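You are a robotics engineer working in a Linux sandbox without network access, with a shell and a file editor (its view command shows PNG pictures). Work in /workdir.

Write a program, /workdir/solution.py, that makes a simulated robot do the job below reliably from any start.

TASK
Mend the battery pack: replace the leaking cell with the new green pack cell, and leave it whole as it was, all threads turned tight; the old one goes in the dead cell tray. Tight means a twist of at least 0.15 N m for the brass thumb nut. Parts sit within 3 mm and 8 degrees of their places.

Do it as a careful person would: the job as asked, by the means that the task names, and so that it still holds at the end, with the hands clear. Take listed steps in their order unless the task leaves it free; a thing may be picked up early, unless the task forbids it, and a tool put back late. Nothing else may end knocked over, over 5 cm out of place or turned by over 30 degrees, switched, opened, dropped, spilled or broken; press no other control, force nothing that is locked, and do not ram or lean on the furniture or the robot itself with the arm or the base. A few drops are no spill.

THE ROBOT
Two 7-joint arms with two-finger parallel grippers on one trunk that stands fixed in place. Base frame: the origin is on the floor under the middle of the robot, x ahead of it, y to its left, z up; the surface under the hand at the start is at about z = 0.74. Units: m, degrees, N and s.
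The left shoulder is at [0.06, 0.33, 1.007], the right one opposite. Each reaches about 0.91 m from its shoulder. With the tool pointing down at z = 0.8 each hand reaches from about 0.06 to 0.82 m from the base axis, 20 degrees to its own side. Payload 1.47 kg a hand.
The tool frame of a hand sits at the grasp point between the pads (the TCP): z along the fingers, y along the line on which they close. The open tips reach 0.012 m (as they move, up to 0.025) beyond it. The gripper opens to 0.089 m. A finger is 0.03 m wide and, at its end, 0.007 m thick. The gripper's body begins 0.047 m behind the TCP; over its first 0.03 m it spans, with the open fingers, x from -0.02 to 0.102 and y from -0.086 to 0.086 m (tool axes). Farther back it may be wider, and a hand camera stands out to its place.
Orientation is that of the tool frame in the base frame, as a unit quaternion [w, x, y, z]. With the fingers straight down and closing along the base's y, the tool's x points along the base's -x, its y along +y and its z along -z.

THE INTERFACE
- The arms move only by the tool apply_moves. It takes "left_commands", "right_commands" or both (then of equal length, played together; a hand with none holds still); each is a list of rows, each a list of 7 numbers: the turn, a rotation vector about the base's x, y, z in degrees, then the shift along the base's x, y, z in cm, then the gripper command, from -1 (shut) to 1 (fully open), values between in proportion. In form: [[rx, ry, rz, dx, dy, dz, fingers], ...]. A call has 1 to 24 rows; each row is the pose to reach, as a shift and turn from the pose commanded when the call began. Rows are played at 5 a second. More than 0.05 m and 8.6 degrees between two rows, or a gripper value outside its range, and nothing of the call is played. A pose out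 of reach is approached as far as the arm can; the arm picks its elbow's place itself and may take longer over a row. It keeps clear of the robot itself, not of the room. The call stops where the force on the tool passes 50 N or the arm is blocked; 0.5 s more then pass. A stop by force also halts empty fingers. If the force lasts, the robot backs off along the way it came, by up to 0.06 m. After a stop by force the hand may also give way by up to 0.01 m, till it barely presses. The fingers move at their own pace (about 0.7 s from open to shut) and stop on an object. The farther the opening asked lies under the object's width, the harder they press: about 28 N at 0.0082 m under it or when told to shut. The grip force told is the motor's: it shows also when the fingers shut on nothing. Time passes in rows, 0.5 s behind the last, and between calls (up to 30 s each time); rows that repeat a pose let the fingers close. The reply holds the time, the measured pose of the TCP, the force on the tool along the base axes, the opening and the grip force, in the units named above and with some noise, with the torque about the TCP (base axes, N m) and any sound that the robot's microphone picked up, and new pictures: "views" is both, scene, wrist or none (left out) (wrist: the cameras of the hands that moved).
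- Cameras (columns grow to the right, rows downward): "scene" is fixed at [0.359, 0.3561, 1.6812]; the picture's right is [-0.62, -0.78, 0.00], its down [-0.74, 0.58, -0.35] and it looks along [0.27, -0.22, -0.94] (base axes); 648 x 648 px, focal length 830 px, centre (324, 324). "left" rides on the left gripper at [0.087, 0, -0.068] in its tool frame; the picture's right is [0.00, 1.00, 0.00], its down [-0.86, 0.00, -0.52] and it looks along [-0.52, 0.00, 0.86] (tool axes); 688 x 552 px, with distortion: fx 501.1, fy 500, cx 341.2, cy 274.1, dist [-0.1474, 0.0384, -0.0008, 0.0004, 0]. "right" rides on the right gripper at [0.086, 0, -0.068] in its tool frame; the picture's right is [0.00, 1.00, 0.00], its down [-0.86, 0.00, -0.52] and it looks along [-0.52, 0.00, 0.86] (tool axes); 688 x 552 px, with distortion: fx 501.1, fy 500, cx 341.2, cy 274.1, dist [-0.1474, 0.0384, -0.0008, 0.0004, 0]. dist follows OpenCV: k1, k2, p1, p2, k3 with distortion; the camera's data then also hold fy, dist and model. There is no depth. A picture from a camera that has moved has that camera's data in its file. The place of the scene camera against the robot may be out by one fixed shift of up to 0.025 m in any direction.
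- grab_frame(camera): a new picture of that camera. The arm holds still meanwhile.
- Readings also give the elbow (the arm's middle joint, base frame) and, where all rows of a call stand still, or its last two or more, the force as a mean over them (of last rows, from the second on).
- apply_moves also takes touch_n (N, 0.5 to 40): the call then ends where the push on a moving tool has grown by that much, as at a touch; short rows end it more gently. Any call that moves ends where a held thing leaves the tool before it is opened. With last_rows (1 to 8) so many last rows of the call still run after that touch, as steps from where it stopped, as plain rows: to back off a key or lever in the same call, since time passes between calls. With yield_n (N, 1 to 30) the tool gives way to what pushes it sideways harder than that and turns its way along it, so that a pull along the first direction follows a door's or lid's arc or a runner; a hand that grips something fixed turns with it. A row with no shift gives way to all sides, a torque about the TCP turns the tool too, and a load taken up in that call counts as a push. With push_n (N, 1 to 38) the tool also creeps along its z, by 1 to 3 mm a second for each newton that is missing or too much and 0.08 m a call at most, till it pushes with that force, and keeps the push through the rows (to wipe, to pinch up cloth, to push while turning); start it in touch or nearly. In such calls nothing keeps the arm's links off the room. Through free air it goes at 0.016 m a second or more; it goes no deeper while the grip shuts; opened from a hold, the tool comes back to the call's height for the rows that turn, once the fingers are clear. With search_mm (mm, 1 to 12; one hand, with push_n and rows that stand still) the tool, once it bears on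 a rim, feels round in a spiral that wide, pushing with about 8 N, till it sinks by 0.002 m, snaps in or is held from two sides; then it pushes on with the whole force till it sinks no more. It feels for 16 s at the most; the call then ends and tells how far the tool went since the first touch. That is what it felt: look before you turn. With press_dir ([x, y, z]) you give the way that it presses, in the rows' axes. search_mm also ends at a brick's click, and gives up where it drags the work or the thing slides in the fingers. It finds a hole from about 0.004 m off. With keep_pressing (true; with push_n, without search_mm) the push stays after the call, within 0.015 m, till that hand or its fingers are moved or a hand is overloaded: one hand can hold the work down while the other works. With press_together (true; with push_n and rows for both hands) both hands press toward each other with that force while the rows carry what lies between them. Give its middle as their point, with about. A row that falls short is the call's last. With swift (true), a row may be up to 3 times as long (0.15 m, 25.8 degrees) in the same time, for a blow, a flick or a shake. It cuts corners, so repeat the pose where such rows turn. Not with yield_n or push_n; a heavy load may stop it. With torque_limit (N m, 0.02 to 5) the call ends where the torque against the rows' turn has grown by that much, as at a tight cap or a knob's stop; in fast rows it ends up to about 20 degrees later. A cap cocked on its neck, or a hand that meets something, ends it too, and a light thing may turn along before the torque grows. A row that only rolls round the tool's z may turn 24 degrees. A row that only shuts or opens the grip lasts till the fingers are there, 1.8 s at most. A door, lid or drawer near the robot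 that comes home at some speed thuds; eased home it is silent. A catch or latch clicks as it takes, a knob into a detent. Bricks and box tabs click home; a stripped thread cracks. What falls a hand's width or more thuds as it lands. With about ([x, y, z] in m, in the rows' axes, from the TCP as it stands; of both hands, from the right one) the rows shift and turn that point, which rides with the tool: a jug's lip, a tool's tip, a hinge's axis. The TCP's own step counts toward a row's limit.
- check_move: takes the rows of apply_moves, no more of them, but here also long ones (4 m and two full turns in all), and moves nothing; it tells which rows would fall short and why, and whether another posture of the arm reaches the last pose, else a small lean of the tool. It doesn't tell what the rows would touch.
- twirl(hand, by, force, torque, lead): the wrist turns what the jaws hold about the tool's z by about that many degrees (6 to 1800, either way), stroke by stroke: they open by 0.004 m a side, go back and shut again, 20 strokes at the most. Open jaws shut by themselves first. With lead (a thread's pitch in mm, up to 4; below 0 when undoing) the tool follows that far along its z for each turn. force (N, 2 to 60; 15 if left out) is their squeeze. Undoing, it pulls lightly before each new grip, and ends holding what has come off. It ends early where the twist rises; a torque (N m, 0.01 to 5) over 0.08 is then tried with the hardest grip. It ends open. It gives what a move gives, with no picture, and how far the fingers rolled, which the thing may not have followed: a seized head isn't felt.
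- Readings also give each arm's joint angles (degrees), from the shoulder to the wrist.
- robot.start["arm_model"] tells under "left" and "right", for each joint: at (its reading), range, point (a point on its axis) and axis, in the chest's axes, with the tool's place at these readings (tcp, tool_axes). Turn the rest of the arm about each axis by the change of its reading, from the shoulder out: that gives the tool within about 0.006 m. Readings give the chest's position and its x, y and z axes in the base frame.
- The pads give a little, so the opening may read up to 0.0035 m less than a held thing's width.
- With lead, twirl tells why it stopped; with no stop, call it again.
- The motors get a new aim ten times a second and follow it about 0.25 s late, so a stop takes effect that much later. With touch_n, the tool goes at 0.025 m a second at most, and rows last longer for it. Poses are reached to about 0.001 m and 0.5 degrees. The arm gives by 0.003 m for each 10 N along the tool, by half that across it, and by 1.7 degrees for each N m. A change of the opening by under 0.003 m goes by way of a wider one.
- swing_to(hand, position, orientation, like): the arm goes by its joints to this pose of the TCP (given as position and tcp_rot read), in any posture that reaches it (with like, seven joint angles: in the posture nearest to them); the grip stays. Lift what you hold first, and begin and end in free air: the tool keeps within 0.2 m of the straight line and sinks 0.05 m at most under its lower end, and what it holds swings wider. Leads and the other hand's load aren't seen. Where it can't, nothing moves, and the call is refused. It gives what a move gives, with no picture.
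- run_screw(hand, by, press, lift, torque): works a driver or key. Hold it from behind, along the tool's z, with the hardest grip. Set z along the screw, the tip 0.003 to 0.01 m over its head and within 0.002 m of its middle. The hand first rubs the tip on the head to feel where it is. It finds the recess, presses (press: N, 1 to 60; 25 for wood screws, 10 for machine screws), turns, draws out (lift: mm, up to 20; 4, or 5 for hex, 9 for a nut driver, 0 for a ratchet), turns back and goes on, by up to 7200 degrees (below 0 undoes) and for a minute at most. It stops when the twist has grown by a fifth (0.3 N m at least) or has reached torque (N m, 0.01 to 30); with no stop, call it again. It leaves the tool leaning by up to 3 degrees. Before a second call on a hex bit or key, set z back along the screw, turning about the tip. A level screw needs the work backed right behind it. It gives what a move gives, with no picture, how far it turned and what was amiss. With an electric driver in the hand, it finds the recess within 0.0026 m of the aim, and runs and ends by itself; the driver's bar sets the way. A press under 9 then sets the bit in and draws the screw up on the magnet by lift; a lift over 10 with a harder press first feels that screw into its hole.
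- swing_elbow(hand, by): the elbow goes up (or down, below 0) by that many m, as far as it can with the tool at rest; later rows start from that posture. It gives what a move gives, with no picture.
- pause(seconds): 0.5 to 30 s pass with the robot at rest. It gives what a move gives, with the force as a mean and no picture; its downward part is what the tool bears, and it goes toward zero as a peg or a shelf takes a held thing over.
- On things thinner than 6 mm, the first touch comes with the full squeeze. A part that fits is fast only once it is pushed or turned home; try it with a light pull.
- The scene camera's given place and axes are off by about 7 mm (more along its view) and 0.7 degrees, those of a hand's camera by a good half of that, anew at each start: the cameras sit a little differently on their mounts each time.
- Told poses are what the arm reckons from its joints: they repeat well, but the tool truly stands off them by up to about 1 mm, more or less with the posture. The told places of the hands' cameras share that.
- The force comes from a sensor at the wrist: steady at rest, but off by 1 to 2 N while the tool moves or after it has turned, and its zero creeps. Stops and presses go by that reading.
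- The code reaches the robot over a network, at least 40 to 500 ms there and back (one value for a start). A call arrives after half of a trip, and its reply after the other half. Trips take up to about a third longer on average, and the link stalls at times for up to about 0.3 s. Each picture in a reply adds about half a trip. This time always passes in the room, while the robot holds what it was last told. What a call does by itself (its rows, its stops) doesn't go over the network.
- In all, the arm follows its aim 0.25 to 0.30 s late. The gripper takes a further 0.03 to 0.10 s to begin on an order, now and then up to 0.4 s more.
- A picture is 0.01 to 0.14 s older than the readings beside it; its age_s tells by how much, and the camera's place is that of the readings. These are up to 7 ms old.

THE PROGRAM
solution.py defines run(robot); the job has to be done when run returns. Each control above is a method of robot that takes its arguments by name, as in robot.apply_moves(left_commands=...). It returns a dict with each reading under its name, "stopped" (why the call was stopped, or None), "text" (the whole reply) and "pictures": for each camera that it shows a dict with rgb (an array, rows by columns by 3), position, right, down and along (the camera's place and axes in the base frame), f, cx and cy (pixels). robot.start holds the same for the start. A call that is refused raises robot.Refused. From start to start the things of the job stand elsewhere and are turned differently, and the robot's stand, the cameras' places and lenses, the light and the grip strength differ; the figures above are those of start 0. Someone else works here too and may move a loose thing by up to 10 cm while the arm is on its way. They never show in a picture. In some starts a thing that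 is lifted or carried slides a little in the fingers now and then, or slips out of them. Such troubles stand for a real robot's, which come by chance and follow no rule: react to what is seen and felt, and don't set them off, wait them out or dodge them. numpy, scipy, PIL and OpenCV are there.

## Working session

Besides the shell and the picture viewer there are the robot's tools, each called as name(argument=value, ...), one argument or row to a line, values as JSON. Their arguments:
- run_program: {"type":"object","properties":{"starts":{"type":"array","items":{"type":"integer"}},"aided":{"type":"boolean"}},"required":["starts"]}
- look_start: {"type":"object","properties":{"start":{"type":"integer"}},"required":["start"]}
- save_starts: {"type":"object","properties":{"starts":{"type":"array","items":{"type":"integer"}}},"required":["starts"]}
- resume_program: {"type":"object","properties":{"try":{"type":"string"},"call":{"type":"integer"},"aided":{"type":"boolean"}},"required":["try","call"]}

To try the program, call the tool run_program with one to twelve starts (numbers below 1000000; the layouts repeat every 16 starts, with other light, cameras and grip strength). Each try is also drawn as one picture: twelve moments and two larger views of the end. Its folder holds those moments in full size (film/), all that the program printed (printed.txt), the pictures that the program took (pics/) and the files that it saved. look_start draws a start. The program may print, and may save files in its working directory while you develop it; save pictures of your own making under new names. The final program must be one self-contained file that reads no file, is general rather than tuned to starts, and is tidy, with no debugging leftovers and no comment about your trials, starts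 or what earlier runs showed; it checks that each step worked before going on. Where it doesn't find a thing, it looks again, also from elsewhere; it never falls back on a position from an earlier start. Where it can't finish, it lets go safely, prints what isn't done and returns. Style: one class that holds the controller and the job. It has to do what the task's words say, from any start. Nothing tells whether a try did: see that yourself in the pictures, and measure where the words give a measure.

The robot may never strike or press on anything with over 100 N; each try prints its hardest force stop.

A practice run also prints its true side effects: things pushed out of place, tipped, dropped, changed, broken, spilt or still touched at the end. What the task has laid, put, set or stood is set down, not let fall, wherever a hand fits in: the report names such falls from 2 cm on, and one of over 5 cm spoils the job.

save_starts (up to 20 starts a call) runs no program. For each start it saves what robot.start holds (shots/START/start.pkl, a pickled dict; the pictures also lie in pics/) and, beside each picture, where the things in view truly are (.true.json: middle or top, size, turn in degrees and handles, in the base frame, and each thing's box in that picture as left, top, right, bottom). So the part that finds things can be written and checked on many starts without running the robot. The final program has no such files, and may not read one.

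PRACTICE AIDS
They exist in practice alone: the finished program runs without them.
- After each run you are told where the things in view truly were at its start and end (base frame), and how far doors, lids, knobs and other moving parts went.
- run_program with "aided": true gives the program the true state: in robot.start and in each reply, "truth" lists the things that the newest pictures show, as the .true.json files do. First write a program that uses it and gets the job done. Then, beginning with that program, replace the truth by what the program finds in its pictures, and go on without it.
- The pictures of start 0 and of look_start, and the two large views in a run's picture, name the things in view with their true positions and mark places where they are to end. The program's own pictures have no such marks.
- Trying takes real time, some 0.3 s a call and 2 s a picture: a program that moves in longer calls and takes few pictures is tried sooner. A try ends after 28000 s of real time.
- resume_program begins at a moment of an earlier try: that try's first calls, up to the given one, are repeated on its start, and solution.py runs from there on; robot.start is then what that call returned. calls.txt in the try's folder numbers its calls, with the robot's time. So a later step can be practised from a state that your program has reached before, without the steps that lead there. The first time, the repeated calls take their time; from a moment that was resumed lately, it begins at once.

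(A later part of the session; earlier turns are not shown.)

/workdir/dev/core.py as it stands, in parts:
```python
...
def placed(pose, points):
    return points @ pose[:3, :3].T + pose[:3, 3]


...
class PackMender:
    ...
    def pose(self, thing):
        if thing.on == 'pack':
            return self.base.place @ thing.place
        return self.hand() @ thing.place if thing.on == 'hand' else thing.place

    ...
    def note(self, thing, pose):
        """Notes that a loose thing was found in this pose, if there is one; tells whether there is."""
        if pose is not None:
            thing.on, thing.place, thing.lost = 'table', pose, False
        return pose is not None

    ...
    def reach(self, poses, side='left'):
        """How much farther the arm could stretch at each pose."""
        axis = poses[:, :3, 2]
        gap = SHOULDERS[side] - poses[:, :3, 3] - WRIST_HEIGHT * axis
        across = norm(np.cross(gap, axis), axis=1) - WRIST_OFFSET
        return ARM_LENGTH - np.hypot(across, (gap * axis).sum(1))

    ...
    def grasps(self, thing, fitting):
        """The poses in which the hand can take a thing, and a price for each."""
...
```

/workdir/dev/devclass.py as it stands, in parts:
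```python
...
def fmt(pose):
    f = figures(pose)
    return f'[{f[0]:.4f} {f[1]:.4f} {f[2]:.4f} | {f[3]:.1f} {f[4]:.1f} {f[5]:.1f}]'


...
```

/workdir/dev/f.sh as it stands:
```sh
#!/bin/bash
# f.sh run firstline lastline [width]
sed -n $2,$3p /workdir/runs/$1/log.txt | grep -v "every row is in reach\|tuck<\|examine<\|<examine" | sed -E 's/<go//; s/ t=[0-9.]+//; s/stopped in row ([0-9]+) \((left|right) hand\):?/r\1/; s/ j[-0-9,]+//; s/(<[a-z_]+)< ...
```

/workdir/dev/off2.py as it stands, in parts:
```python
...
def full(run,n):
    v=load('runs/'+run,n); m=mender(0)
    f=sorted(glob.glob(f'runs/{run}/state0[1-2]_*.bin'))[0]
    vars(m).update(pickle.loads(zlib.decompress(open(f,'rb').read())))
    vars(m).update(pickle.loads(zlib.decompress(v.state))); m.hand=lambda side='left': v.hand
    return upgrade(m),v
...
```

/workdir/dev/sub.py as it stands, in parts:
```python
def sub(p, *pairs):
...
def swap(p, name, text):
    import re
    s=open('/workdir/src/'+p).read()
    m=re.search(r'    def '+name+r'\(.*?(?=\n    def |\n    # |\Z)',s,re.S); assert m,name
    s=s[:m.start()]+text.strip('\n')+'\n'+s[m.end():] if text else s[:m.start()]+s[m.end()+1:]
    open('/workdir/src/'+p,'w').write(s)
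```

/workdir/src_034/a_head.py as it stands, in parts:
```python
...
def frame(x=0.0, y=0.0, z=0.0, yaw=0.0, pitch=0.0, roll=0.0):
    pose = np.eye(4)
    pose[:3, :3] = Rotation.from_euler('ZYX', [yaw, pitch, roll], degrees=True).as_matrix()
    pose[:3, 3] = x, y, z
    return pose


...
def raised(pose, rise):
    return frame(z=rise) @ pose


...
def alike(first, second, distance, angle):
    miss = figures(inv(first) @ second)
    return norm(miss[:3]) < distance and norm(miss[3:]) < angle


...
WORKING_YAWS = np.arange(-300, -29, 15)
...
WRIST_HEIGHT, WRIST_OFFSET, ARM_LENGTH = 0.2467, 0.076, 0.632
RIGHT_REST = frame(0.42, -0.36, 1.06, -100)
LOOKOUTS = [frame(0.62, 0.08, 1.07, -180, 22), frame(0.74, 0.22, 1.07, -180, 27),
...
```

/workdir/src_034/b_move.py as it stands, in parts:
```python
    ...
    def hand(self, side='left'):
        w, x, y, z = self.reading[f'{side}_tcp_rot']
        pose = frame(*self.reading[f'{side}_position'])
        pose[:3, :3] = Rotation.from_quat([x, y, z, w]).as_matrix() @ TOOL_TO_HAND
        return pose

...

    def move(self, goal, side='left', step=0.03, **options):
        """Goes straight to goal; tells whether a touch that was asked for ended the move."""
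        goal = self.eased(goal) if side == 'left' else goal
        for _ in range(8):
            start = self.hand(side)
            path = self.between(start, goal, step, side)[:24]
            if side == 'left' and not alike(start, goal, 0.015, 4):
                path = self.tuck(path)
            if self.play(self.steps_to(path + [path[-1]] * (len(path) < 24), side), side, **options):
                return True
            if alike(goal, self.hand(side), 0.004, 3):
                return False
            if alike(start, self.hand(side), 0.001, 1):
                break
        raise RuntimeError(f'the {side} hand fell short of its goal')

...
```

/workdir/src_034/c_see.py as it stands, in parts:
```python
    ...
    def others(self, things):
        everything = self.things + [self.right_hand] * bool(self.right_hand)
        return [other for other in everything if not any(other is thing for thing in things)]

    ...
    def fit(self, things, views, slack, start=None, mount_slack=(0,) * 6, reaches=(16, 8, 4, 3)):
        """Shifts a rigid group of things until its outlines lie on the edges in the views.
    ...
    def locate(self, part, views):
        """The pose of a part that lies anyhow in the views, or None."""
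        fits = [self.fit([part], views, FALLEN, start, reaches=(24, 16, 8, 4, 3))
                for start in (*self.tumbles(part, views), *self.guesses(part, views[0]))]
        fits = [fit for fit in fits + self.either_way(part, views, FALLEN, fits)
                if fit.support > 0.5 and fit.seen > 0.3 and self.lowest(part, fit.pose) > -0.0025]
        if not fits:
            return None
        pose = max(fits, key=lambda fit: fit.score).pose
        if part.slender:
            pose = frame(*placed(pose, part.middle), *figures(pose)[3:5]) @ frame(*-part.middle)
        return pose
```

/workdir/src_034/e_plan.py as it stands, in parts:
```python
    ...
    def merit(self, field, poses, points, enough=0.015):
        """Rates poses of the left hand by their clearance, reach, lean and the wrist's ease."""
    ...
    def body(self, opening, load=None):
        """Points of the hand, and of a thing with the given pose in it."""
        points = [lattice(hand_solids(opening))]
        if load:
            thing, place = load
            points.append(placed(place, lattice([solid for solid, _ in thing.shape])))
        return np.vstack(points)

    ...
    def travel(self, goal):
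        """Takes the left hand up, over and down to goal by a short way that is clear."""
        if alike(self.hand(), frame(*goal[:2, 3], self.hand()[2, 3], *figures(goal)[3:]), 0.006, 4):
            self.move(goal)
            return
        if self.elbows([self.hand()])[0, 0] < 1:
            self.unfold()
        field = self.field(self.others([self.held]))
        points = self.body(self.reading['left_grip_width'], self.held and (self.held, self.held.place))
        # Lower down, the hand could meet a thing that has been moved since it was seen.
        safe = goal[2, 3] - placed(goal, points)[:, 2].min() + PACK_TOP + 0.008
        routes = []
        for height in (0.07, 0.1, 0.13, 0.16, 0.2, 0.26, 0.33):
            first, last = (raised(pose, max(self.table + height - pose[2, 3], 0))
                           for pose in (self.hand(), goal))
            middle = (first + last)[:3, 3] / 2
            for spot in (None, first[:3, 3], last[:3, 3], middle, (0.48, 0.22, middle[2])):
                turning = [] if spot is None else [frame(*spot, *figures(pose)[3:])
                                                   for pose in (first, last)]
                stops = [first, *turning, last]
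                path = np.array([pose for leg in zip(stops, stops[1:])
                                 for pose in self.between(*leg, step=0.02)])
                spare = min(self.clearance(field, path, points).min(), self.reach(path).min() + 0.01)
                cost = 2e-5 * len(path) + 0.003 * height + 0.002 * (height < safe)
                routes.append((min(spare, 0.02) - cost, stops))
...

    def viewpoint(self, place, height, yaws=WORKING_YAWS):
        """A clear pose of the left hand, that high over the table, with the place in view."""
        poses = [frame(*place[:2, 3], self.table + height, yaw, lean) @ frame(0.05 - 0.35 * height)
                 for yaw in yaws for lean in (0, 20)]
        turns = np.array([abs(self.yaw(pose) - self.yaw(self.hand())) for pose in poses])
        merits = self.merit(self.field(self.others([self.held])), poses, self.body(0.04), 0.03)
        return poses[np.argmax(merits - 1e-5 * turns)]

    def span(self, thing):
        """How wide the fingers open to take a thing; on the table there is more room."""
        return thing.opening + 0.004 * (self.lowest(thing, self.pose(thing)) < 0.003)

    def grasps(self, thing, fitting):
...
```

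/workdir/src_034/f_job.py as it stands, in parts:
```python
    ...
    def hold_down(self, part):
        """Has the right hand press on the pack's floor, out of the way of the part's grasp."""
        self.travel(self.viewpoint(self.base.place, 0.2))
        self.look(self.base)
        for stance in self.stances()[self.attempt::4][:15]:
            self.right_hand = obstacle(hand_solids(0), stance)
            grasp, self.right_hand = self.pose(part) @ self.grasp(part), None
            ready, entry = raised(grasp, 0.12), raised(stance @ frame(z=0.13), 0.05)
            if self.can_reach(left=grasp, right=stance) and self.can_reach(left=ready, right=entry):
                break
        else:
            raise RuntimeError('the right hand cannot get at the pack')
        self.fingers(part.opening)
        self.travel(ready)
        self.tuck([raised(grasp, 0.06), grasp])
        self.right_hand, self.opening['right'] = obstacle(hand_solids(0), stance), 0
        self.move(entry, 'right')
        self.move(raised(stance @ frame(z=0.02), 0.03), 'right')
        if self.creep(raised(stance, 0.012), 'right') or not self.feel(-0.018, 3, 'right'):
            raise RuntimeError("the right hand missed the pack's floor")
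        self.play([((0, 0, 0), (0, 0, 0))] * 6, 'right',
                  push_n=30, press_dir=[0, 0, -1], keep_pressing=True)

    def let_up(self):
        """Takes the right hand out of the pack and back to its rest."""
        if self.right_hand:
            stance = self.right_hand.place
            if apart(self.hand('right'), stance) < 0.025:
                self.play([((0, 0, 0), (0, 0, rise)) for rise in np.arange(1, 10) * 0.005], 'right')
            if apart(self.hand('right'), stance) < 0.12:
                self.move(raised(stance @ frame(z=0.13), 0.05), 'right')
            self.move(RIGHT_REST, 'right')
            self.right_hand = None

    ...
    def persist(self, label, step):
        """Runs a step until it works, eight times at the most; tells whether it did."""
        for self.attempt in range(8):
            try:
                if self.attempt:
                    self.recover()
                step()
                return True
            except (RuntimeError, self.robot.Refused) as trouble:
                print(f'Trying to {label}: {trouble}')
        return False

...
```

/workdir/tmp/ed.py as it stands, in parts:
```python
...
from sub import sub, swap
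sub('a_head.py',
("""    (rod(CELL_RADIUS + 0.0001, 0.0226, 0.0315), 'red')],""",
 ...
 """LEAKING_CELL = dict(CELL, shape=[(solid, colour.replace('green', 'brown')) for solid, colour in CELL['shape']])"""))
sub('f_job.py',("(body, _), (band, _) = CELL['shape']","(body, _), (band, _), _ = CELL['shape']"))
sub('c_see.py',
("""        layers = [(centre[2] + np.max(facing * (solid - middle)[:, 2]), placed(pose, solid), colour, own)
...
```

```bash
cd /workdir; grep -n "tray is not where\|pack is not where" runs/02[3-9]*/log.txt runs/03*/log.txt | cut -c1-120; echo; for r in 026_start1 026_start11 026_start14 026_start6; do echo == $r; n=$(grep -n "tray is not where" runs/$r/log.txt | head -1 | cut -d: -f1); sed -n $((n-3)),$((n+12))p runs/$r/log.txt | grep "fit\|TROUBLE" | cut -c1-170; done
```

```text
runs/023_start0/log.txt:413:TROUBLE the pack is not where it was
runs/023_start0/log.txt:454:TROUBLE the pack is not where it was
runs/023_start0/log.txt:494:TROUBLE the pack is not where it was
runs/023_start0/log.txt:538:TROUBLE the pack is not where it was
runs/023_start0/log.txt:583:TROUBLE the pack is not where it was
runs/023_start0/log.txt:620:TROUBLE the pack is not where it was
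runs/023_start10/log.txt:326:TROUBLE the pack is not where it was
runs/023_start3/log.txt:875:TROUBLE the pack is not where it was
runs/023_start3/log.txt:1082:TROUBLE the pack is not where it was
runs/023_start6/log.txt:958:TROUBLE the pack is not where it was
runs/024_start2/log.txt:1072:TROUBLE the pack is not where it was
runs/026_start1/log.txt:256:RuntimeError: the pack is not where it was
runs/026_start11/log.txt:250:RuntimeError: the pack is not where it was
runs/026_start14/log.txt:304:RuntimeError: the pack is not where it was
runs/026_start6/log.txt:250:RuntimeError: the pack is not where it was
runs/026_start9/log.txt:403:RuntimeError: the pack is not where it was

== 026_start1
== 026_start11
== 026_start14
== 026_start6sed: invalid option -- '3'
Usage: sed [OPTION]... {script-only-if-no-other-script} [input-file]...

  -n, --quiet, --silent
                 suppress automatic printing of pattern space
      --debug
                 annotate program execution
  -e script, --expression=script
                 add the script to the commands to be executed
  -f script-file, --file=script-file
                 add the contents of script-file to the commands to be executed
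  --follow-symlinks
                 follow symlinks when processing in place
  -i[SUFFIX], --in-place[=SUFFIX]
                 edit files in place (makes backup if SUFFIX supplied)
  -l N, --line-length=N
                 specify the desired line-wrap length for the 'l' command
  --posix
                 disable all GNU extensions.
  -E, -r, --regexp-extended
                 use extended regular expressions in the script
                 (for portability use POSIX -E).
  -s, --separate
                 consider files as separate rather than as a single,
                 continuous long stream.
      --sandbox
                 operate in sandbox mode (disable e/r/w commands).
  -u, --unbuffered
                 load minimal amounts of data from the input files and flush
                 the output buffers more often
  -z, --null-data
                 separate lines by NUL characters
      --help     display this help and exit
      --version  output version information and exit

If no -e, --expression, -f, or --file option is given, then the first
non-option argument is taken as the sed script to interpret.  All
remaining arguments are names of input files; if no input files are
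specified, then the standard input is read.

GNU sed home page: <https://www.gnu.org/software/sed/>.
General help using GNU software: <https://www.gnu.org/gethelp/>.
sed: invalid option -- '3'
Usage: sed [OPTION]... {script-only-if-no-other-script} [input-file]...

  -n, --quiet, --silent
                 suppress automatic printing of pattern space
      --debug
                 annotate program execution
  -e script, --expression=script
                 add the script to the commands to be executed
  -f script-file, --file=script-file
                 add the contents of script-file to the commands to be executed
  --follow-symlinks
                 follow symlinks when processing in place
  -i[SUFFIX], --in-place[=SUFFIX]
                 edit files in place (makes backup if SUFFIX supplied)
  -l N, --line-length=N
                 specify the desired line-wrap length for the 'l' command
  --posix
                 disable all GNU extensions.
  -E, -r, --regexp-extended
                 use extended regular expressions in the script
                 (for portability use POSIX -E).
  -s, --separate
                 consider files as separate rather than as a single,
                 continuous long stream.
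      --sandbox
                 operate in sandbox mode (disable e/r/w commands).
  -u, --unbuffered
                 load minimal amounts of data from the input files and flush
                 the output buffers more often
  -z, --null-data
                 separate lines by NUL characters
      --help     display this help and exit
      --version  output version information and exit

If no -e, --expression, -f, or --file option is given, then the first
non-option argument is taken as the sed script to interpret.  All
remaining arguments are names of input files; if no input files are
specified, then the standard input is read.

GNU sed home page: <https://www.gnu.org/software/sed/>.
General help using GNU software: <https://www.gnu.org/gethelp/>.
sed: invalid option -- '3'
Usage: sed [OPTION]... {script-only-if-no-other-script} [input-file]...

  -n, --quiet, --silent
                 suppress automatic printing of pattern space
      --debug
                 annotate program execution
  -e script, --expression=script
                 add the script to the commands to be executed
  -f script-file, --file=script-file
                 add the contents of script-file to the commands to be executed
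  --follow-symlinks
                 follow symlinks when processing in place
  -i[SUFFIX], --in-place[=SUFFIX]
                 edit files in place (makes backup if SUFFIX supplied)
  -l N, --line-length=N
                 specify the desired line-wrap length for the 'l' command
  --posix
                 disable all GNU extensions.
  -E, -r, --regexp-extended
                 use extended regular expressions in the script
                 (for portability use POSIX -E).
  -s, --separate
                 consider files as separate rather than as a single,
                 continuous long stream.
      --sandbox
                 operate in sandbox mode (disable e/r/w commands).
  -u, --unbuffered
                 load minimal amounts of data from the input files and flush
                 the output buffers more often
  -z, --null-data
                 separate lines by NUL characters
      --help     display this help and exit
      --version  output version information and exit

If no -e, --expression, -f, or --file option is given, then the first
non-option argument is taken as the sed script to interpret.  All
remaining arguments are names of input files; if no input files are
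specified, then the standard input is read.

GNU sed home page: <https://www.gnu.org/software/sed/>.
General help using GNU software: <https://www.gnu.org/gethelp/>.
sed: invalid option -- '3'
Usage: sed [OPTION]... {script-only-if-no-other-script} [input-file]...

  -n, --quiet, --silent
                 suppress automatic printing of pattern space
      --debug
                 annotate program execution
  -e script, --expression=script
                 add the script to the commands to be executed
  -f script-file, --file=script-file
                 add the contents of script-file to the commands to be executed
  --follow-symlinks
                 follow symlinks when processing in place
  -i[SUFFIX], --in-place[=SUFFIX]
                 edit files in place (makes backup if SUFFIX supplied)
  -l N, --line-length=N
                 specify the desired line-wrap length for the 'l' command
  --posix
                 disable all GNU extensions.
  -E, -r, --regexp-extended
                 use extended regular expressions in the script
                 (for portability use POSIX -E).
  -s, --separate
                 consider files as separate rather than as a single,
                 continuous long stream.
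      --sandbox
                 operate in sandbox mode (disable e/r/w commands).
  -u, --unbuffered
                 load minimal amounts of data from the input files and flush
                 the output buffers more often
  -z, --null-data
                 separate lines by NUL characters
      --help     display this help and exit
      --version  output version information and exit

If no -e, --expression, -f, or --file option is given, then the first
non-option argument is taken as the sed script to interpret.  All
remaining arguments are names of input files; if no input files are
specified, then the standard input is read.

GNU sed home page: <https://www.gnu.org/software/sed/>.
General help using GNU software: <https://www.gnu.org/gethelp/>.
```

```bash
cd /workdir; cat > tmp/jumps.py <<'E'
import re,glob,numpy as np
for f in sorted(glob.glob('runs/0[2-3]*/log.txt')):
    last={}; slid=False
    for i,l in enumerate(open(f)):
        if 'slide' in l or 'shift_pack' in l: slid=True
        m=re.match(r'\s+fit (pack|dead cell tray|new cell)\(table\) v\S.*?\] \[(\S+) (\S+) (\S+) \| (\S+) .*sup (\S+) seen (\S+)',l)
        if m and float(m[6])>0.7 and float(m[7])>0.7:
            p=np.array([float(m[2]),float(m[3])]); n=m[1]
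            if n in last and np.linalg.norm(p-last[n])>0.02 and not (slid and n=='pack'):
                print(f[5:-8],i+1,n,last[n],p,round(np.linalg.norm(p-last[n]),3))
            last[n]=p
            if n=='pack': slid=False
E
python tmp/jumps.py | head -60
```

```text
023_start3 1100 pack [0.6247 0.0827] [0.6051 0.0633] 0.028
024_start2 549 new cell [0.5826 0.1587] [0.5629 0.1713] 0.023
024_start2 1126 pack [0.466  0.2308] [0.5449 0.2895] 0.098
024_start7 530 new cell [0.6604 0.3756] [0.6968 0.2479] 0.133
025_start14 636 new cell [0.69   0.2963] [0.6805 0.2141] 0.083
025_start14 673 new cell [0.6805 0.2141] [0.6151 0.1946] 0.068
025_start14 769 new cell [0.6151 0.1946] [0.6848 0.2154] 0.073
025_start14 832 new cell [0.6845 0.216 ] [0.3352 0.2577] 0.352
028_start16 559 new cell [0.5712 0.0245] [ 0.488  -0.0234] 0.096
029_start24 680 new cell [0.3627 0.1415] [0.4165 0.143 ] 0.054
034_start36 1187 pack [0.4455 0.2817] [0.4153 0.2955] 0.033
034_start39 582 new cell [0.6622 0.3751] [0.7137 0.4724] 0.11
034_start41 1200 pack [0.492  0.1915] [0.4671 0.2028] 0.027
034_start50 644 new cell [0.5819 0.1602] [0.6108 0.1691] 0.03
```

```bash
cd /workdir; dev/f.sh 024_start2 1040 1130 170 | grep -v "sup 0\.[0-4]"; dev/f.sh 034_start36 1150 1215 170 | grep -v "sup 0\.[0-4]"
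```

```text
793 fingers<reach_for [2] l[0.3410 0.2400 0.8099 | -29.7 0.4 0.0] F[0.3, -0.2, -0.1] T0.0 w0.0464 sw38
   chose [0.3410 0.2410 0.7687 | 120.0 0.0 0.0] [0.0243 0.0222 0.0204 0.02  ]
795 move<travel [24] l[0.3408 0.2410 0.8284 | 167.4 0.1 -0.0] F[0.3, 0.0, -0.4] T0.1 w0.0464 sw15
797 move<travel [8] l[0.3414 0.2410 0.8333 | 120.0 0.1 0.1] F[-0.2, -0.2, 0.0] T0.08 w0.0464 sw19
798 VIEW 120 look<reach_for
   fit thumb nut(table) v[120] [0.3397 0.2417 0.7407 | 150.0 0.0 0.0] sup 0.92 seen 1.00 d [0.0015 0.0000 0.0000 | -0.0 0.0 0.0]
799 move<settle [2] l[0.3395 0.2420 0.8338 | 120.0 0.1 0.1] F[0.0, 0.1, -0.5] T0.07 w0.0464 sw19
800 move<creep [15, 2.5] l[0.3393 0.2413 0.7695 | 120.0 0.1 0.1] F[0.0, -0.1, -0.3] T0.01 w0.0464 sw8
801 VIEW 121 look<reach_for
   fit thumb nut(table) v[121] [0.3394 0.2417 0.7407 | 150.2 0.0 0.0] sup 0.62 seen 1.00 d [0.0003 0.0002 0.0000 | 0.2 0.0 0.0]
802 move<settle [2] l[0.3402 0.2417 0.7684 | 120.0 0.1 0.1] F[0.1, -0.1, 0.1] T0.0 w0.0464 sw8
803 move<settle [2] l[0.3387 0.2420 0.7684 | 120.5 -0.4 -0.5] F[0.1, -0.1, 0.1] T0.0 w0.0464 sw8
804 move<settle [2] l[0.3396 0.2416 0.7687 | 120.0 0.1 0.1] F[0.1, 0.1, -0.2] T0.0 w0.0464 sw8
805 fingers<grip [2] l[0.3396 0.2416 0.7687 | 120.0 0.1 0.1] F[0.0, 0.2, -0.2] T0.0 w0.0241 sw8
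806 load<pick_up pause[0.5] l[0.3397 0.2416 0.7687 | 120.0 0.1 0.1] F[0.0, 0.1, -0.1] T0.0 w0.0241 sw8
807 feel<pick_up [17, 20] l[0.3399 0.2417 0.7890 | 120.0 0.1 0.1] F[-0.1, -0.1, -0.5] T0.0 w0.0241 sw13
808 load<pick_up pause[0.5] l[0.3397 0.2417 0.7888 | 120.0 0.1 0.1] F[0.0, -0.1, -0.5] T0.0 w0.0241 sw13
809 move<pick_up [2] l[0.3401 0.2417 0.7988 | 120.0 0.1 0.1] F[0.0, 0.1, -0.2] T-0.01 w0.0241 sw15
810 move<travel [7] l[0.3397 0.2417 0.8708 | 120.1 0.1 0.1] F[-0.2, 0.1, -0.6] T-0.01 w0.0241 sw24
814 move<travel [12] l[0.4808 0.2931 0.8703 | -165.1 0.3 -0.2] F[0.2, -0.2, -0.4] T0.02 w0.0241 sw44
815 VIEW 122 aim<seat
   gauge thumb nut v122 [0.0010 0.0001 -0.0279 | -0.0 -1.0 -0.0] d[0.7 0.1 0.1] sup 0.52 score 13/11
TROUBLE the pack is not where it was
816 move<recover [6] l[0.4805 0.2930 0.9115 | -164.7 0.0 -0.2] F[-0.1, 0.2, -0.6] T0.02 w0.0241 sw45
817 VIEW 123 park<recover
   gauge thumb nut v123 [0.0012 0.0002 -0.0279 | -0.0 -2.1 -0.0] d[ 0.2  0.2 -0. ] sup 0.57 score 17/12
   chose [0.5009 0.3612 0.7687 | -120.0 2.1 0.0] [0.0354 0.0354 0.0354 0.0353]
820 move<travel [10] l[0.5039 0.3588 0.8272 | -120.8 1.2 1.1] F[-14.3, -7.7, 41.0] T-0.31 w0.0241 sw31
821 move<travel [3] l[0.5054 0.3601 0.8276 | -120.7 1.2 1.1] F[-1.4, -1.1, 5.6] T-0.01 w0.0241 sw31 STOP r2 the force on the tool passed its limit at 64 N (the readings a
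TROUBLE in recover r2 the force on the tool passed its limit at 64 N (the readings are from after the stop); the commanded pose is now the measured one
822 move<recover [10] l[0.5049 0.3602 0.9093 | -120.7 1.3 1.1] F[0.2, -0.2, -0.1] T0.0 w0.0241 sw32
823 VIEW 124 park<recover
   gauge thumb nut v124 [0.0018 0.0005 -0.0257 | 0.0 -3.9 -0.0] d[0.6 0.3 2.3] sup 0.56 score 16/10
   chose [0.5005 0.3612 0.7664 | -105.0 3.9 0.0] [0.0353 0.0353 0.0352 0.0352]
825 move<travel [9] l[0.5017 0.3637 0.8274 | -105.2 3.2 0.3] F[-14.2, -1.3, 41.0] T-0.33 w0.0241 sw36
826 move<travel [3] l[0.5029 0.3650 0.8277 | -105.1 3.0 0.3] F[-2.3, -1.2, 6.9] T-0.03 w0.0241 sw35 STOP r2 the force on the tool passed its limit at 69 N (the readings a
TROUBLE in recover r2 the force on the tool passed its limit at 69 N (the readings are from after the stop); the commanded pose is now the measured one
827 move<recover [10] l[0.5028 0.3653 0.9092 | -105.1 3.2 0.5] F[-0.1, -0.2, -0.4] T-0.01 w0.0241 sw36
828 VIEW 125 park<recover
   gauge thumb nut v125 [0.0012 0.0008 -0.0252 | 0.0 -4.2 -0.0] d[-0.6  0.2  0.4] sup 0.56 score 16/18
   chose [0.5001 0.3606 0.7660 | -105.0 4.2 0.0] [0.0353 0.0353 0.0352 0.0352]
831 move<travel [5] l[0.5012 0.3615 0.8281 | -105.1 3.6 -0.3] F[-0.2, -0.2, 0.7] T-0.01 w0.0241 sw27 STOP r5 the force on the tool passed its limit at 50 N (the readings 
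TROUBLE in recover r5 the force on the tool passed its limit at 50 N (the readings are from after the stop); the commanded pose is now the measured one
832 move<recover [10] l[0.5008 0.3616 0.9102 | -105.1 3.6 -0.3] F[0.1, 0.2, -0.4] T-0.01 w0.0241 sw27
833 VIEW 126 park<recover
   gauge thumb nut v126 [0.0016 0.0009 -0.0252 | 0.0 -5.0 -0.0] d[0.4 0.1 0.1] sup 0.63 score 21/17
   chose [0.5001 0.3604 0.7659 | -90.0 5.0 0.0] [0.0352 0.0351 0.0351 0.035 ]
835 move<travel [9] l[0.5015 0.3620 0.8276 | -90.3 3.8 -0.1] F[-15.1, -2.2, 42.5] T-0.39 w0.0241 sw30
836 move<travel [3] l[0.5022 0.3634 0.8281 | -90.2 4.1 -0.0] F[-2.9, -0.9, 6.8] T-0.05 w0.0241 sw31 STOP r2 the force on the tool passed its limit at 68 N (the readings a
TROUBLE in recover r2 the force on the tool passed its limit at 68 N (the readings are from after the stop); the commanded pose is now the measured one
837 move<recover [10] l[0.5023 0.3628 0.9094 | -90.2 4.1 -0.0] F[-0.1, -0.2, -0.4] T-0.02 w0.0241 sw31
838 VIEW 127 park<recover
   gauge thumb nut v127 [0.0018 0.0010 -0.0251 | 0.0 -5.3 -0.0] d[0.2 0.1 0.1] sup 0.69 score 24/22
   chose [0.3409 0.2399 0.7658 | -30.0 5.3 0.0] [0.0351 0.035  0.035  0.035 ]
840 move<travel [17] l[0.3412 0.2402 0.8404 | -30.1 5.1 -0.2] F[-0.1, 0.1, -0.1] T-0.08 w0.0241 sw57
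841 move<travel [4] l[0.3414 0.2394 0.8005 | -30.2 5.6 0.0] F[-0.3, 0.2, 0.1] T-0.07 w0.0241 sw55
842 VIEW 128 set_down<park
   gauge thumb nut v128 [0.0028 0.0011 -0.0252 | 0.0 -4.9 -0.0] d[ 1.   0.  -0.1] sup 0.66 score 22/21
843 move<settle [2] l[0.3397 0.2405 0.8014 | -30.0 4.9 0.2] F[-0.4, -0.1, -0.2] T-0.08 w0.0241 sw55
844 move<creep [6, 2.5] l[0.3397 0.2404 0.7800 | -29.5 4.4 -0.2] F[0.0, 0.0, -0.3] T0.0 w0.0241 sw54
845 feel<set_down [22, 2.5] l[0.3398 0.2407 0.7661 | -29.5 4.4 -0.2] F[0.0, 0.3, 0.0] T0.01 w0.0241 sw53 STOP r14
846 fingers<release [2] l[0.3398 0.2406 0.7661 | -29.5 4.4 -0.2] F[0.1, 0.1, 0.0] T0.0 w0.0356 sw53
847 move<set_down [4] l[0.3394 0.2409 0.8061 | -29.5 4.5 -0.1] F[0.1, -0.1, 0.0] T0.0 w0.0356 sw55
848 fingers<search [2] l[0.3395 0.2409 0.8060 | -29.5 4.5 -0.1] F[0.2, 0.0, 0.1] T0.0 w0.0595 sw55
   fit pack(table) v[129] [0.5472 0.2909 0.7407 | 176.1 0.0 0.0] sup 0.56 seen 0.90 d [-0.0762 0.0659 0.0000 | -81.4 0.0 0.0]
   fit pack(table) v[129] [0.5449 0.2895 0.7407 | -3.8 0.0 0.0] sup 0.75 seen 0.84 d [-0.0744 0.0641 0.0000 | 98.7 0.0 0.0]
808 roll<rewind [9] l[0.4451 0.3486 0.8333 | -74.5 -0.1 0.1] F[-0.2, -0.9, 0.5] T-0.02 w0.0355 sw68
809 twirl<screw twirl['left', 180, 60, 0.22, 0.8] l[0.4448 0.3484 0.8332 | 105.1 -0.2 0.3] F[0.0, -0.6, 0.1] T-0.02 w0.0355 sw15
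811 roll<rewind [8] l[0.4441 0.3481 0.8330 | -74.9 0.1 -0.1] F[0.0, -0.8, 0.3] T-0.02 w0.0355 sw68
812 twirl<screw twirl['left', 180, 60, 0.22, 0.8] l[0.4438 0.3505 0.8329 | 105.0 -0.1 -0.2] F[0.0, -0.5, 0.0] T-0.01 w0.0355 sw15
814 roll<rewind [9] l[0.4438 0.3509 0.8331 | -74.6 0.1 -0.1] F[-0.6, 0.2, 0.3] T-0.01 w0.0355 sw68
815 twirl<screw twirl['left', 180, 60, 0.22, 0.8] l[0.4435 0.3494 0.8327 | 105.0 0.2 0.0] F[-0.1, 0.0, -0.1] T-0.01 w0.0355 sw15
818 roll<rewind [9] l[0.4438 0.3489 0.8326 | -74.7 0.1 0.2] F[-0.5, -0.4, -0.2] T-0.02 w0.0355 sw70
819 twirl<screw twirl['left', 180, 60, 0.22, 0.8] l[0.4439 0.3519 0.8332 | 105.0 0.1 -0.1] F[-0.3, -0.1, -0.1] T-0.01 w0.0352 sw16
821 roll<rewind [9] l[0.4441 0.3520 0.8329 | -74.5 0.1 0.1] F[-0.7, -0.2, -0.2] T-0.02 w0.0352 sw67
822 twirl<screw twirl['left', 180, 60, 0.22, 0.8] l[0.4439 0.3511 0.8324 | 105.1 0.0 -0.2] F[-0.4, -0.1, 0.2] T-0.02 w0.0352 sw14
824 roll<rewind [8] l[0.4440 0.3516 0.8330 | -74.8 -0.2 0.1] F[-0.3, -0.5, -0.5] T-0.01 w0.0352 sw68
825 twirl<screw twirl['left', 180, 60, 0.22, 0.8] l[0.4435 0.3544 0.8326 | 105.0 0.2 -0.1] F[-0.7, -0.2, 0.1] T-0.02 w0.0352 sw15
827 roll<rewind [9] l[0.4434 0.3540 0.8331 | -74.6 0.1 0.2] F[0.1, -0.4, 0.2] T-0.03 w0.0352 sw68
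828 twirl<screw twirl['left', 180, 60, 0.22, 0.8] l[0.4431 0.3529 0.8327 | 105.1 0.0 0.0] F[-0.2, 0.5, 0.2] T-0.01 w0.0349 sw15
831 roll<rewind [8] l[0.4432 0.3526 0.8324 | -74.6 0.2 -0.1] F[0.0, -0.4, -0.3] T-0.01 w0.0349 sw70
832 twirl<screw twirl['left', 180, 60, 0.22, 0.8] l[0.4438 0.3528 0.8322 | -92.4 0.2 -0.0] F[-0.1, -0.4, 0.2] T-0.01 w0.0349 sw66 STOP the twist at the wrist rose to
833 twirl<screw twirl['left', 20, 60, 0.33, 0.8] l[0.4455 0.3521 0.8325 | -128.2 -0.1 0.1] F[-0.7, -0.1, 0.1] T-0.01 w0.0352 sw47
834 fingers<screw [2] l[0.4455 0.3521 0.8325 | -128.2 -0.2 0.2] F[-0.7, 0.0, 0.2] T-0.01 w0.0352 sw47
836 move<screw [3] l[0.4451 0.3523 0.8733 | -128.2 -0.1 0.1] F[-0.3, 0.2, 0.0] T-0.01 w0.0352 sw31
837 fingers<search [2] l[0.4452 0.3523 0.8732 | -128.2 -0.2 0.2] F[-0.5, 0.0, -0.4] T-0.01 w0.0605 sw31
   fit pack(table) v[111] [0.4153 0.2955 0.7406 | -117.9 0.0 0.0] sup 0.76 seen 0.95 d [-0.0131 -0.0302 0.0000 | -27.3 0.0 0.0]
   fit pack(table) v[111] [0.4180 0.2923 0.7406 | 62.1 0.0 0.0] sup 0.51 seen 0.97 d [-0.0099 -0.0274 0.0000 | 152.7 0.0 0.0]
   fit pack(table) v[111] [0.4180 0.2923 0.7406 | 62.1 0.0 0.0] sup 0.51 seen 0.97 d [-0.0098 -0.0274 0.0000 | 152.7 0.0 0.0]
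   fit pack(table) v[111] [0.4153 0.2955 0.7406 | -117.9 0.0 0.0] sup 0.76 seen 0.95 d [-0.0131 -0.0302 0.0000 | -27.3 0.0 0.0]
   chose [0.4452 0.3521 0.8306 | -132.5 0.0 0.0] [0.015  0.0149 0.0149 0.0149]
841 move<travel [5] l[0.4451 0.3519 0.8707 | -132.5 -0.3 0.1] F[-0.5, -0.1, -0.1] T0.0 w0.0605 sw30
842 move<touch_top [2] l[0.4457 0.3525 0.8541 | -132.4 0.0 0.3] F[-0.3, 0.1, 0.3] T0.0 w0.0605 sw28
843 fingers<touch_top [2] l[0.4457 0.3525 0.8541 | -132.4 0.0 0.3] F[-0.5, -0.1, 0.0] T0.0 w0.0 sw28
844 feel<touch_top [23, 10] l[0.4456 0.3521 0.8411 | -132.4 0.0 0.3] F[-0.4, 0.0, 1.6] T0.0 w0.0 sw27 STOP r16
845 move<touch_top [4] l[0.4449 0.3530 0.8624 | -132.4 0.1 -0.3] F[0.3, 0.3, -0.4] T-0.01 w0.0 sw29
   top of thumb nut: -1.40 mm
== STEP 16 tighten the thumb nut call 845
846 fingers<reach_for [2] l[0.4447 0.3529 0.8622 | -132.5 0.1 -0.3] F[0.4, -0.1, -0.3] T-0.01 w0.04 sw29
   chose [0.4371 0.1809 0.7686 | 115.5 0.0 0.0] [0.0175 0.0166 0.0147 0.0142]
849 move<travel [18] l[0.4372 0.1803 0.8710 | 115.5 -0.1 -0.1] F[0.3, -0.1, -0.2] T-0.01 w0.04 sw23
850 move<travel [2] l[0.4368 0.1813 0.8550 | 115.5 0.3 0.1] F[0.4, -0.1, 0.1] T-0.02 w0.04 sw21
852 move<travel [6, 8] l[0.4373 0.1803 0.8332 | 115.5 -0.4 0.1] F[-0.1, 0.2, -0.1] T0.0 w0.04 sw25
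853 VIEW 112 look<reach_for
TROUBLE the thumb nut is not where it was
854 move<recover [9] l[0.4371 0.1800 0.9108 | 115.5 -0.4 0.1] F[-0.1, 0.0, 0.0] T-0.01 w0.04 sw30
855 fingers<search [2] l[0.4371 0.1800 0.9108 | 115.5 -0.4 0.1] F[0.1, 0.1, 0.1] T0.0 w0.0602 sw30
```

```bash
cd /workdir; for d in runs/034_start*; do echo -n "${d#runs/} : "; awk '/twirl\[.left., 20/ {f=1} f && /fit pack/ { s=$0; sub(/.*sup /,"",s); if (s+0>0.62) { t=$0; sub(/.*\] \[/,"",t); sub(/\] sup.*/,"",t); split(t,a," "); u=$0; sub(/.* d \[/,"",u); split(u,b," "); printf "(%s,%s d%s) ", a[1], a[2], b[5]; f=0 } }' $d/log.txt; grep -c "slide" $d/log.txt; done; grep -h "twirl\['left', 20" runs/034_start3[356]/log.txt | cut -c1-260 | head -12
```

```text
034_start32 : 0
034_start33 : (0.5523,0.2005 d-0.1) (0.5514,0.1990 d-2.6) (0.5515,0.1994 d-0.4) 0
034_start35 : (0.6319,0.0892 d-0.7) (0.6333,0.0858 d-0.5) (0.6215,0.0756 d-16.5) 52
034_start36 : (0.4153,0.2955 d-27.3) (0.4146,0.2936 d-8.1) (0.4146,0.2937 d-1.0) 73
034_start38 : 69
034_start39 : (0.4815,0.1209 d177.2) (0.4816,0.1223 d178.7) (0.4786,0.1231 d0.0) 0
034_start40 : (0.6315,0.1834 d-1.0) (0.6370,0.1845 d-4.3) (0.6366,0.1849 d0.0) 0
034_start41 : (0.4671,0.2028 d-23.1) (0.4775,0.1980 d-15.5) (0.4762,0.1977 d0.7) 67
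034_start42 : (0.6334,0.2123 d-0.1) (0.6397,0.2090 d-10.0) (0.6398,0.2094 d-0.1) 12
034_start43 : (0.5720,0.1676 d-4.5) (0.5703,0.1646 d-1.3) (0.5708,0.1651 d-1.0) 73
034_start46 : (0.4357,0.2087 d-1.4) (0.4428,0.1955 d-29.2) (0.4400,0.2023 d-8.3) 70
034_start50 : (0.4638,0.2850 d-0.6) (0.4625,0.2866 d-8.5) (0.4622,0.2868 d-0.2) 27
765 t=1417.0 twirl<screw<fasten<go twirl['left', 20, 60, 0.33, 0.8] l[0.5837 0.2560 0.8324 | -105.3 0.3 0.2] F[-0.2, 0.6, 0.3] T-0.01 w0.0357 sw42 j66,45,-69,110,49,61,51
862 t=1670.4 twirl<screw<fasten<go twirl['left', 20, 60, 0.33, 0.8] l[0.5163 0.1437 0.8316 | -100.9 0.5 -0.3] F[-0.4, 0.7, -0.2] T-0.01 w0.0347 sw58 j92,58,-83,117,62,71,61 STOP the twist at the wrist rose to
885 t=1718.8 twirl<screw<fasten<go twirl['left', 20, 60, 0.33, 0.8] l[0.5862 0.2517 0.8303 | -98.8 0.0 0.0] F[0.1, -0.6, 0.0] T0.0 w0.0347 sw45 j67,48,-70,109,52,63,56
707 t=1359.4 twirl<screw<fasten<go twirl['left', 20, 60, 0.33, 0.8] l[0.5833 0.1310 0.8315 | -100.1 0.1 -0.1] F[0.2, -0.1, 0.4] T-0.01 w0.0363 sw41 j72,46,-63,102,47,62,71
802 t=1618.0 twirl<screw<fasten<go twirl['left', 20, 60, 0.33, 0.8] l[0.6796 0.0423 0.8322 | -85.7 0.2 0.0] F[0.4, -0.5, 0.3] T0.0 w0.0357 sw34 j46,59,-41,61,36,72,104
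827 t=1669.3 twirl<screw<fasten<go twirl['left', 20, 60, 0.33, 0.8] l[0.5884 0.1302 0.8305 | -99.1 0.0 0.2] F[0.1, 0.1, -0.2] T0.01 w0.0351 sw43 j72,48,-64,101,49,63,72
833 t=1687.8 twirl<screw<fasten<go twirl['left', 20, 60, 0.33, 0.8] l[0.4455 0.3521 0.8325 | -128.2 -0.1 0.1] F[-0.7, -0.1, 0.1] T-0.01 w0.0352 sw47 j88,46,-94,140,56,60,8
927 t=1972.1 twirl<screw<fasten<go twirl['left', 20, 60, 0.33, 0.8] l[0.3770 0.2439 0.8338 | -94.9 0.4 0.1] F[0.5, -0.2, 0.0] T0.0 w0.0352 sw62 j117,61,-103,150,64,71,53 STOP the twist at the wrist rose to
953 t=2026.7 twirl<screw<fasten<go twirl['left', 20, 60, 0.33, 0.8] l[0.4530 0.3451 0.8303 | -106.8 -0.1 0.1] F[0.2, 0.3, -0.1] T0.01 w0.0349 sw59 j86,57,-94,138,64,69,25
```

```bash
cd /workdir; cat dev/off2.py; cat tmp/t2.py | head -30; cat > tmp/e1.py <<'E'
import sys; sys.path.insert(0,'dev')
from sub import sub, swap
swap('e_plan.py','viewpoint','''    def viewpoint(self, place, height, yaws=WORKING_YAWS):
        """A clear pose of the left hand, that high over the table, with the place in view."""
        field = self.field(self.others([self.held]))
        for spot in np.linspace(place[:2, 3], (place[:2, 3] + OPEN_SPACE) / 2, 4):
            poses = [frame(*spot, self.table + height, yaw, lean) @ frame(0.05 - 0.35 * height)
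                     for yaw in yaws for lean in (0, 20)]
            merits = self.merit(field, poses, self.body(0.04), 0.03)
            if merits.max() > -0.001:
                break
        turns = np.array([abs(self.yaw(pose) - self.yaw(self.hand())) for pose in poses])
        return poses[np.argmax(merits - 1e-5 * turns)]
''')
sub('e_plan.py',("middle, (0.48, 0.22, middle[2])):","middle, (*OPEN_SPACE, middle[2])):"))
sub('a_head.py',("RIGHT_REST = ","OPEN_SPACE = (0.48, 0.22)\nRIGHT_REST = "))
sub('c_see.py',("if fit.support > 0.5 and fit.seen > 0.3 and","if fit.support > 0.45 and fit.seen > 0.3 and"))
sub('b_move.py',("    def move(self, goal, side='left', step=0.03, **options):","    def move(self, goal, side='left', step=0.03, leeway=1, **options):"),
 ("if alike(goal, self.hand(side), 0.004, 3):","if alike(goal, self.hand(side), 0.004 * leeway, 3 * leeway):"),
 ("if alike(start, self.hand(side), 0.001, 1):","if alike(start, self.hand(side), 0.001, 1) or norm(self.reading[f'{side}_force']) > 12:"))
sub('f_job.py',("self.move(entry, 'right')","self.move(entry, 'right', leeway=5)"),
 ("self.move(raised(stance @ frame(z=0.13), 0.05), 'right')","self.move(raised(stance @ frame(z=0.13), 0.05), 'right', leeway=5)"))
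E
python tmp/e1.py; python build.py core
```

```text
from off import *
def upgrade(m):
    """Gives the things of an old saved state the present shapes."""
    for t in m.things:
        kind={'pack':BASE,'dead cell tray':TRAY,'new cell':CELL,'cell':CELL,'leaking cell':LEAKING_CELL,'clamp bar':BAR,'board':BOARD,'cover':COVER,'thumb nut':NUT}[t.name]
        n=new_thing(t.name,kind)
        for k,v in vars(n).items():
            if k not in ('home','place','on','lost','seated'): setattr(t,k,v)
    return m
def full(run,n):
    v=load('runs/'+run,n); m=mender(0)
    f=sorted(glob.glob(f'runs/{run}/state0[1-2]_*.bin'))[0]
    vars(m).update(pickle.loads(zlib.decompress(open(f,'rb').read())))
    vars(m).update(pickle.loads(zlib.decompress(v.state))); m.hand=lambda side='left': v.hand
    return upgrade(m),v
def truth(v,name):
    return [(t['centre'],t['yaw'],t['tilt']) for t in v.truth or [] if t['name']==name and 'centre' in t]
import sys; sys.path.insert(0,'/workdir/dev')
from off2 import *
import time
for run,n,name in (('029_start34',98,'nuts'),('028_start21',61,'bars')):
    m,v=full(run,n)
    m.layers=[*m.nuts,m.cover,m.board,*m.bars]
    m.slide=lambda g: print('slide',fmt(inv(m.base.place)@g), (g-m.base.place)[:2,3])
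    m.pick_up=lambda o: print('pick',o.name); m.park=lambda: None; m.retrace=lambda p: print('retrace',p.name)
    for part in getattr(m,name):
        t=time.time(); print(part.name, part.on, fmt(m.pose(part))); m.make_room(part); print(round(time.time()-t,1),'s')
    print('plain shift'); m.shift_pack()
m,v=full('029_start18',17)
p,me=m.parking(m.held); print(fmt(p[np.argmax(me)]), me.max())
1554 lines
```

```bash
cd /workdir; cat > tmp/t3.py <<'E'
import sys; sys.path.insert(0,'/workdir/dev')
from off2 import *
m,v=full('034_start32',52)
print('wall',m.wall)
pts=m.body(0.06)
print('contact y', placed(frame(0.7441,0.4459,0.9433,-73,21.4,6.1),pts)[:,1].max())
for yaws in np.array_split(WORKING_YAWS,3):
    p=m.viewpoint(frame(0.746,0.44,0.74),0.2,yaws[2:5]); print(fmt(p), m.merit(m.field(m.others([])),[p],pts), placed(p,pts)[:,1].max())
nut=m.nuts[0]; m.note(nut, frame(0.746,0.44,0.7555,0,180)); 
poses,pr=m.grasps(nut,False); me=m.merit(m.field(m.others([nut])),poses,m.body(0.04))-pr
for i in np.argsort(-me)[:4]: print(fmt(poses[i]),me[i].round(4),placed(poses[i],pts)[:,1].max().round(3), m.reach(poses[i:i+1]))
import glob
for d in sorted(glob.glob('runs/034_start*'))+sorted(glob.glob('runs/029_start*')):
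    run=d[5:]
    try: m,v=full(run,13)
    except Exception as e: print(run,e); continue
    m.held=None
    for t in m.things:
        if t.on=='hand': t.on=None
    out=[]
    def sh(place,h,yaws=WORKING_YAWS):
        p=m.viewpoint(place,h,yaws); q=p@frame(-(0.05-0.35*h)); return round(norm(q[:2,3]-place[:2,3]),3)
    out+=[sh(m.base.place,0.17,[y[len(y)//2]]) for y in np.array_split(WORKING_YAWS,3)]
    out+=[sh(m.base.place,0.14), sh(m.tray.place,0.15)]
    out+=[sh(m.pose(m.new_cell),0.2,y[2:5]) for y in np.array_split(WORKING_YAWS,3)]
    print(run,round(m.wall,3),out)
E
python tmp/t3.py
```

```text
wall 0.49800000000000005
contact y 0.536753191462177
[0.7017 0.3833 0.9408 | 90.0 0.0 0.0] [0.015] 0.42533333333333334
[0.7179 0.4127 0.9476 | -150.0 20.0 0.0] [0.0116] 0.48032444394134105
[0.6440 0.3800 0.9476 | -45.0 20.0 -0.0] [0.0116] 0.4626075872155523
[0.7411 0.4315 0.7701 | 60.0 -20.0 0.0] -0.0497 0.473 [0.0669]
[0.7375 0.4351 0.7701 | 30.0 -20.0 0.0] -0.0555 0.5 [0.0958]
[0.7460 0.4301 0.7701 | 90.0 -20.0 0.0] -0.0574 0.453 [0.0218]
[0.7328 0.4324 0.7692 | -150.0 50.0 0.0] -0.061 0.485 [0.1625]
034_start32 0.498 [np.float64(0.0), np.float64(0.0), np.float64(0.0), np.float64(0.0), np.float64(0.0), np.float64(0.0), np.float64(0.0), np.float64(0.0)]
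034_start33 0.498 [np.float64(0.0), np.float64(0.0), np.float64(0.0), np.float64(0.0), np.float64(0.0), np.float64(0.0), np.float64(0.0), np.float64(0.0)]
034_start35 0.498 [np.float64(0.0), np.float64(0.0), np.float64(0.0), np.float64(0.0), np.float64(0.0), np.float64(0.0), np.float64(0.0), np.float64(0.0)]
034_start36 0.594 [np.float64(0.0), np.float64(0.0), np.float64(0.0), np.float64(0.0), np.float64(0.0), np.float64(0.0), np.float64(0.0), np.float64(0.0)]
034_start38 0.648 [np.float64(0.0), np.float64(0.0), np.float64(0.0), np.float64(0.0), np.float64(0.0), np.float64(0.0), np.float64(0.0), np.float64(0.0)]
034_start39 0.552 [np.float64(0.0), np.float64(0.0), np.float64(0.0), np.float64(0.0), np.float64(0.0), np.float64(0.0), np.float64(0.0), np.float64(0.0)]
034_start40 0.594 [np.float64(0.0), np.float64(0.0), np.float64(0.0), np.float64(0.0), np.float64(0.0), np.float64(0.0), np.float64(0.0), np.float64(0.0)]
034_start41 0.498 [np.float64(0.0), np.float64(0.0), np.float64(0.0), np.float64(0.0), np.float64(0.0), np.float64(0.0), np.float64(0.0), np.float64(0.0)]
034_start42 0.6 [np.float64(0.0), np.float64(0.0), np.float64(0.0), np.float64(0.0), np.float64(0.0), np.float64(0.0), np.float64(0.064), np.float64(0.064)]
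034_start43 0.546 [np.float64(0.0), np.float64(0.0), np.float64(0.0), np.float64(0.0), np.float64(0.0), np.float64(0.0), np.float64(0.0), np.float64(0.0)]
034_start46 0.552 [np.float64(0.0), np.float64(0.0), np.float64(0.0), np.float64(0.0), np.float64(0.0), np.float64(0.0), np.float64(0.0), np.float64(0.0)]
034_start50 0.552 [np.float64(0.0), np.float64(0.0), np.float64(0.0), np.float64(0.0), np.float64(0.0), np.float64(0.0), np.float64(0.0), np.float64(0.0)]
029_start16 0.498 [np.float64(0.0), np.float64(0.0), np.float64(0.0), np.float64(0.0), np.float64(0.0), np.float64(0.0), np.float64(0.0), np.float64(0.0)]
029_start18 0.546 [np.float64(0.0), np.float64(0.0), np.float64(0.0), np.float64(0.0), np.float64(0.0), np.float64(0.0), np.float64(0.0), np.float64(0.0)]
029_start20 0.6 [np.float64(0.0), np.float64(0.0), np.float64(0.0), np.float64(0.0), np.float64(0.0), np.float64(0.0), np.float64(0.0), np.float64(0.0)]
029_start21 0.552 [np.float64(0.0), np.float64(0.0), np.float64(0.0), np.float64(0.0), np.float64(0.0), np.float64(0.0), np.float64(0.0), np.float64(0.0)]
029_start22 0.648 [np.float64(0.0), np.float64(0.0), np.float64(0.0), np.float64(0.0), np.float64(0.0), np.float64(0.0), np.float64(0.0), np.float64(0.0)]
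029_start24 0.6 [np.float64(0.0), np.float64(0.0), np.float64(0.0), np.float64(0.0), np.float64(0.0), np.float64(0.0), np.float64(0.0), np.float64(0.0)]
029_start28 0.546 [np.float64(0.0), np.float64(0.0), np.float64(0.0), np.float64(0.0), np.float64(0.0), np.float64(0.0), np.float64(0.0), np.float64(0.0)]
029_start29 0.498 [np.float64(0.0), np.float64(0.0), np.float64(0.0), np.float64(0.0), np.float64(0.0), np.float64(0.0), np.float64(0.0), np.float64(0.0)]
029_start30 0.546 [np.float64(0.0), np.float64(0.0), np.float64(0.0), np.float64(0.0), np.float64(0.0), np.float64(0.0), np.float64(0.0), np.float64(0.0)]
029_start31 0.498 [np.float64(0.0), np.float64(0.0), np.float64(0.0), np.float64(0.0), np.float64(0.0), np.float64(0.0), np.float64(0.0), np.float64(0.0)]
029_start34 0.552 [np.float64(0.0), np.float64(0.0), np.float64(0.0), np.float64(0.0), np.float64(0.0), np.float64(0.0), np.float64(0.0), np.float64(0.0)]
029_start37 0.546 [np.float64(0.0), np.float64(0.0), np.float64(0.0), np.float64(0.0), np.float64(0.0), np.float64(0.0), np.float64(0.0), np.float64(0.0)]
```

```bash
cd /workdir; cat > tmp/e2.py <<'E'
import sys; sys.path.insert(0,'dev')
from sub import sub, swap
sub('e_plan.py',("""        # Lower down, the hand could meet""","""        if placed(goal, points)[:, 1].max() > self.wall + 0.015:
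            raise RuntimeError('the wall leaves the hand no room')
        # Lower down, the hand could meet"""))
sub('f_job.py',("except (RuntimeError, self.robot.Refused) as trouble:","except (RuntimeError, ValueError, self.robot.Refused) as trouble:"))
E
python tmp/e2.py; python build.py; python -c "import ast;ast.parse(open('solution.py').read())"; awk 'length>110' solution.py | wc -l; awk 'length>110 {print FILENAME":"FNR": "length}' solution.py; tail -30 solution.py; grep -n "truth\|open(\|pickle\|INJECT" solution.py; rm -rf src_035; cp -r src src_035
```

```text
1556 lines
9
solution.py:179: 111
solution.py:650: 112
solution.py:689: 112
solution.py:698: 111
solution.py:1115: 113
solution.py:1252: 115
solution.py:1299: 112
solution.py:1391: 114
solution.py:1458: 113
    def persist(self, label, step):
        """Runs a step until it works, eight times at the most; tells whether it did."""
        for self.attempt in range(8):
            try:
                if self.attempt:
                    self.recover()
                step()
                return True
            except (RuntimeError, ValueError, self.robot.Refused) as trouble:
                print(f'Trying to {label}: {trouble}')
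        return False

    def mend(self):
        steps = self.steps()
        while steps and self.persist(*steps[0]):
            steps.pop(0)
        if steps:
            self.persist('let go', self.give_up)
            print('Not done:', ', '.join(label for label, _ in steps))
        else:
            print('The pack is mended.')

    def give_up(self):
        self.base.lost = self.tray.lost = False
        self.recover()
        self.withdraw()


def run(robot):
    PackMender(robot).mend()
```

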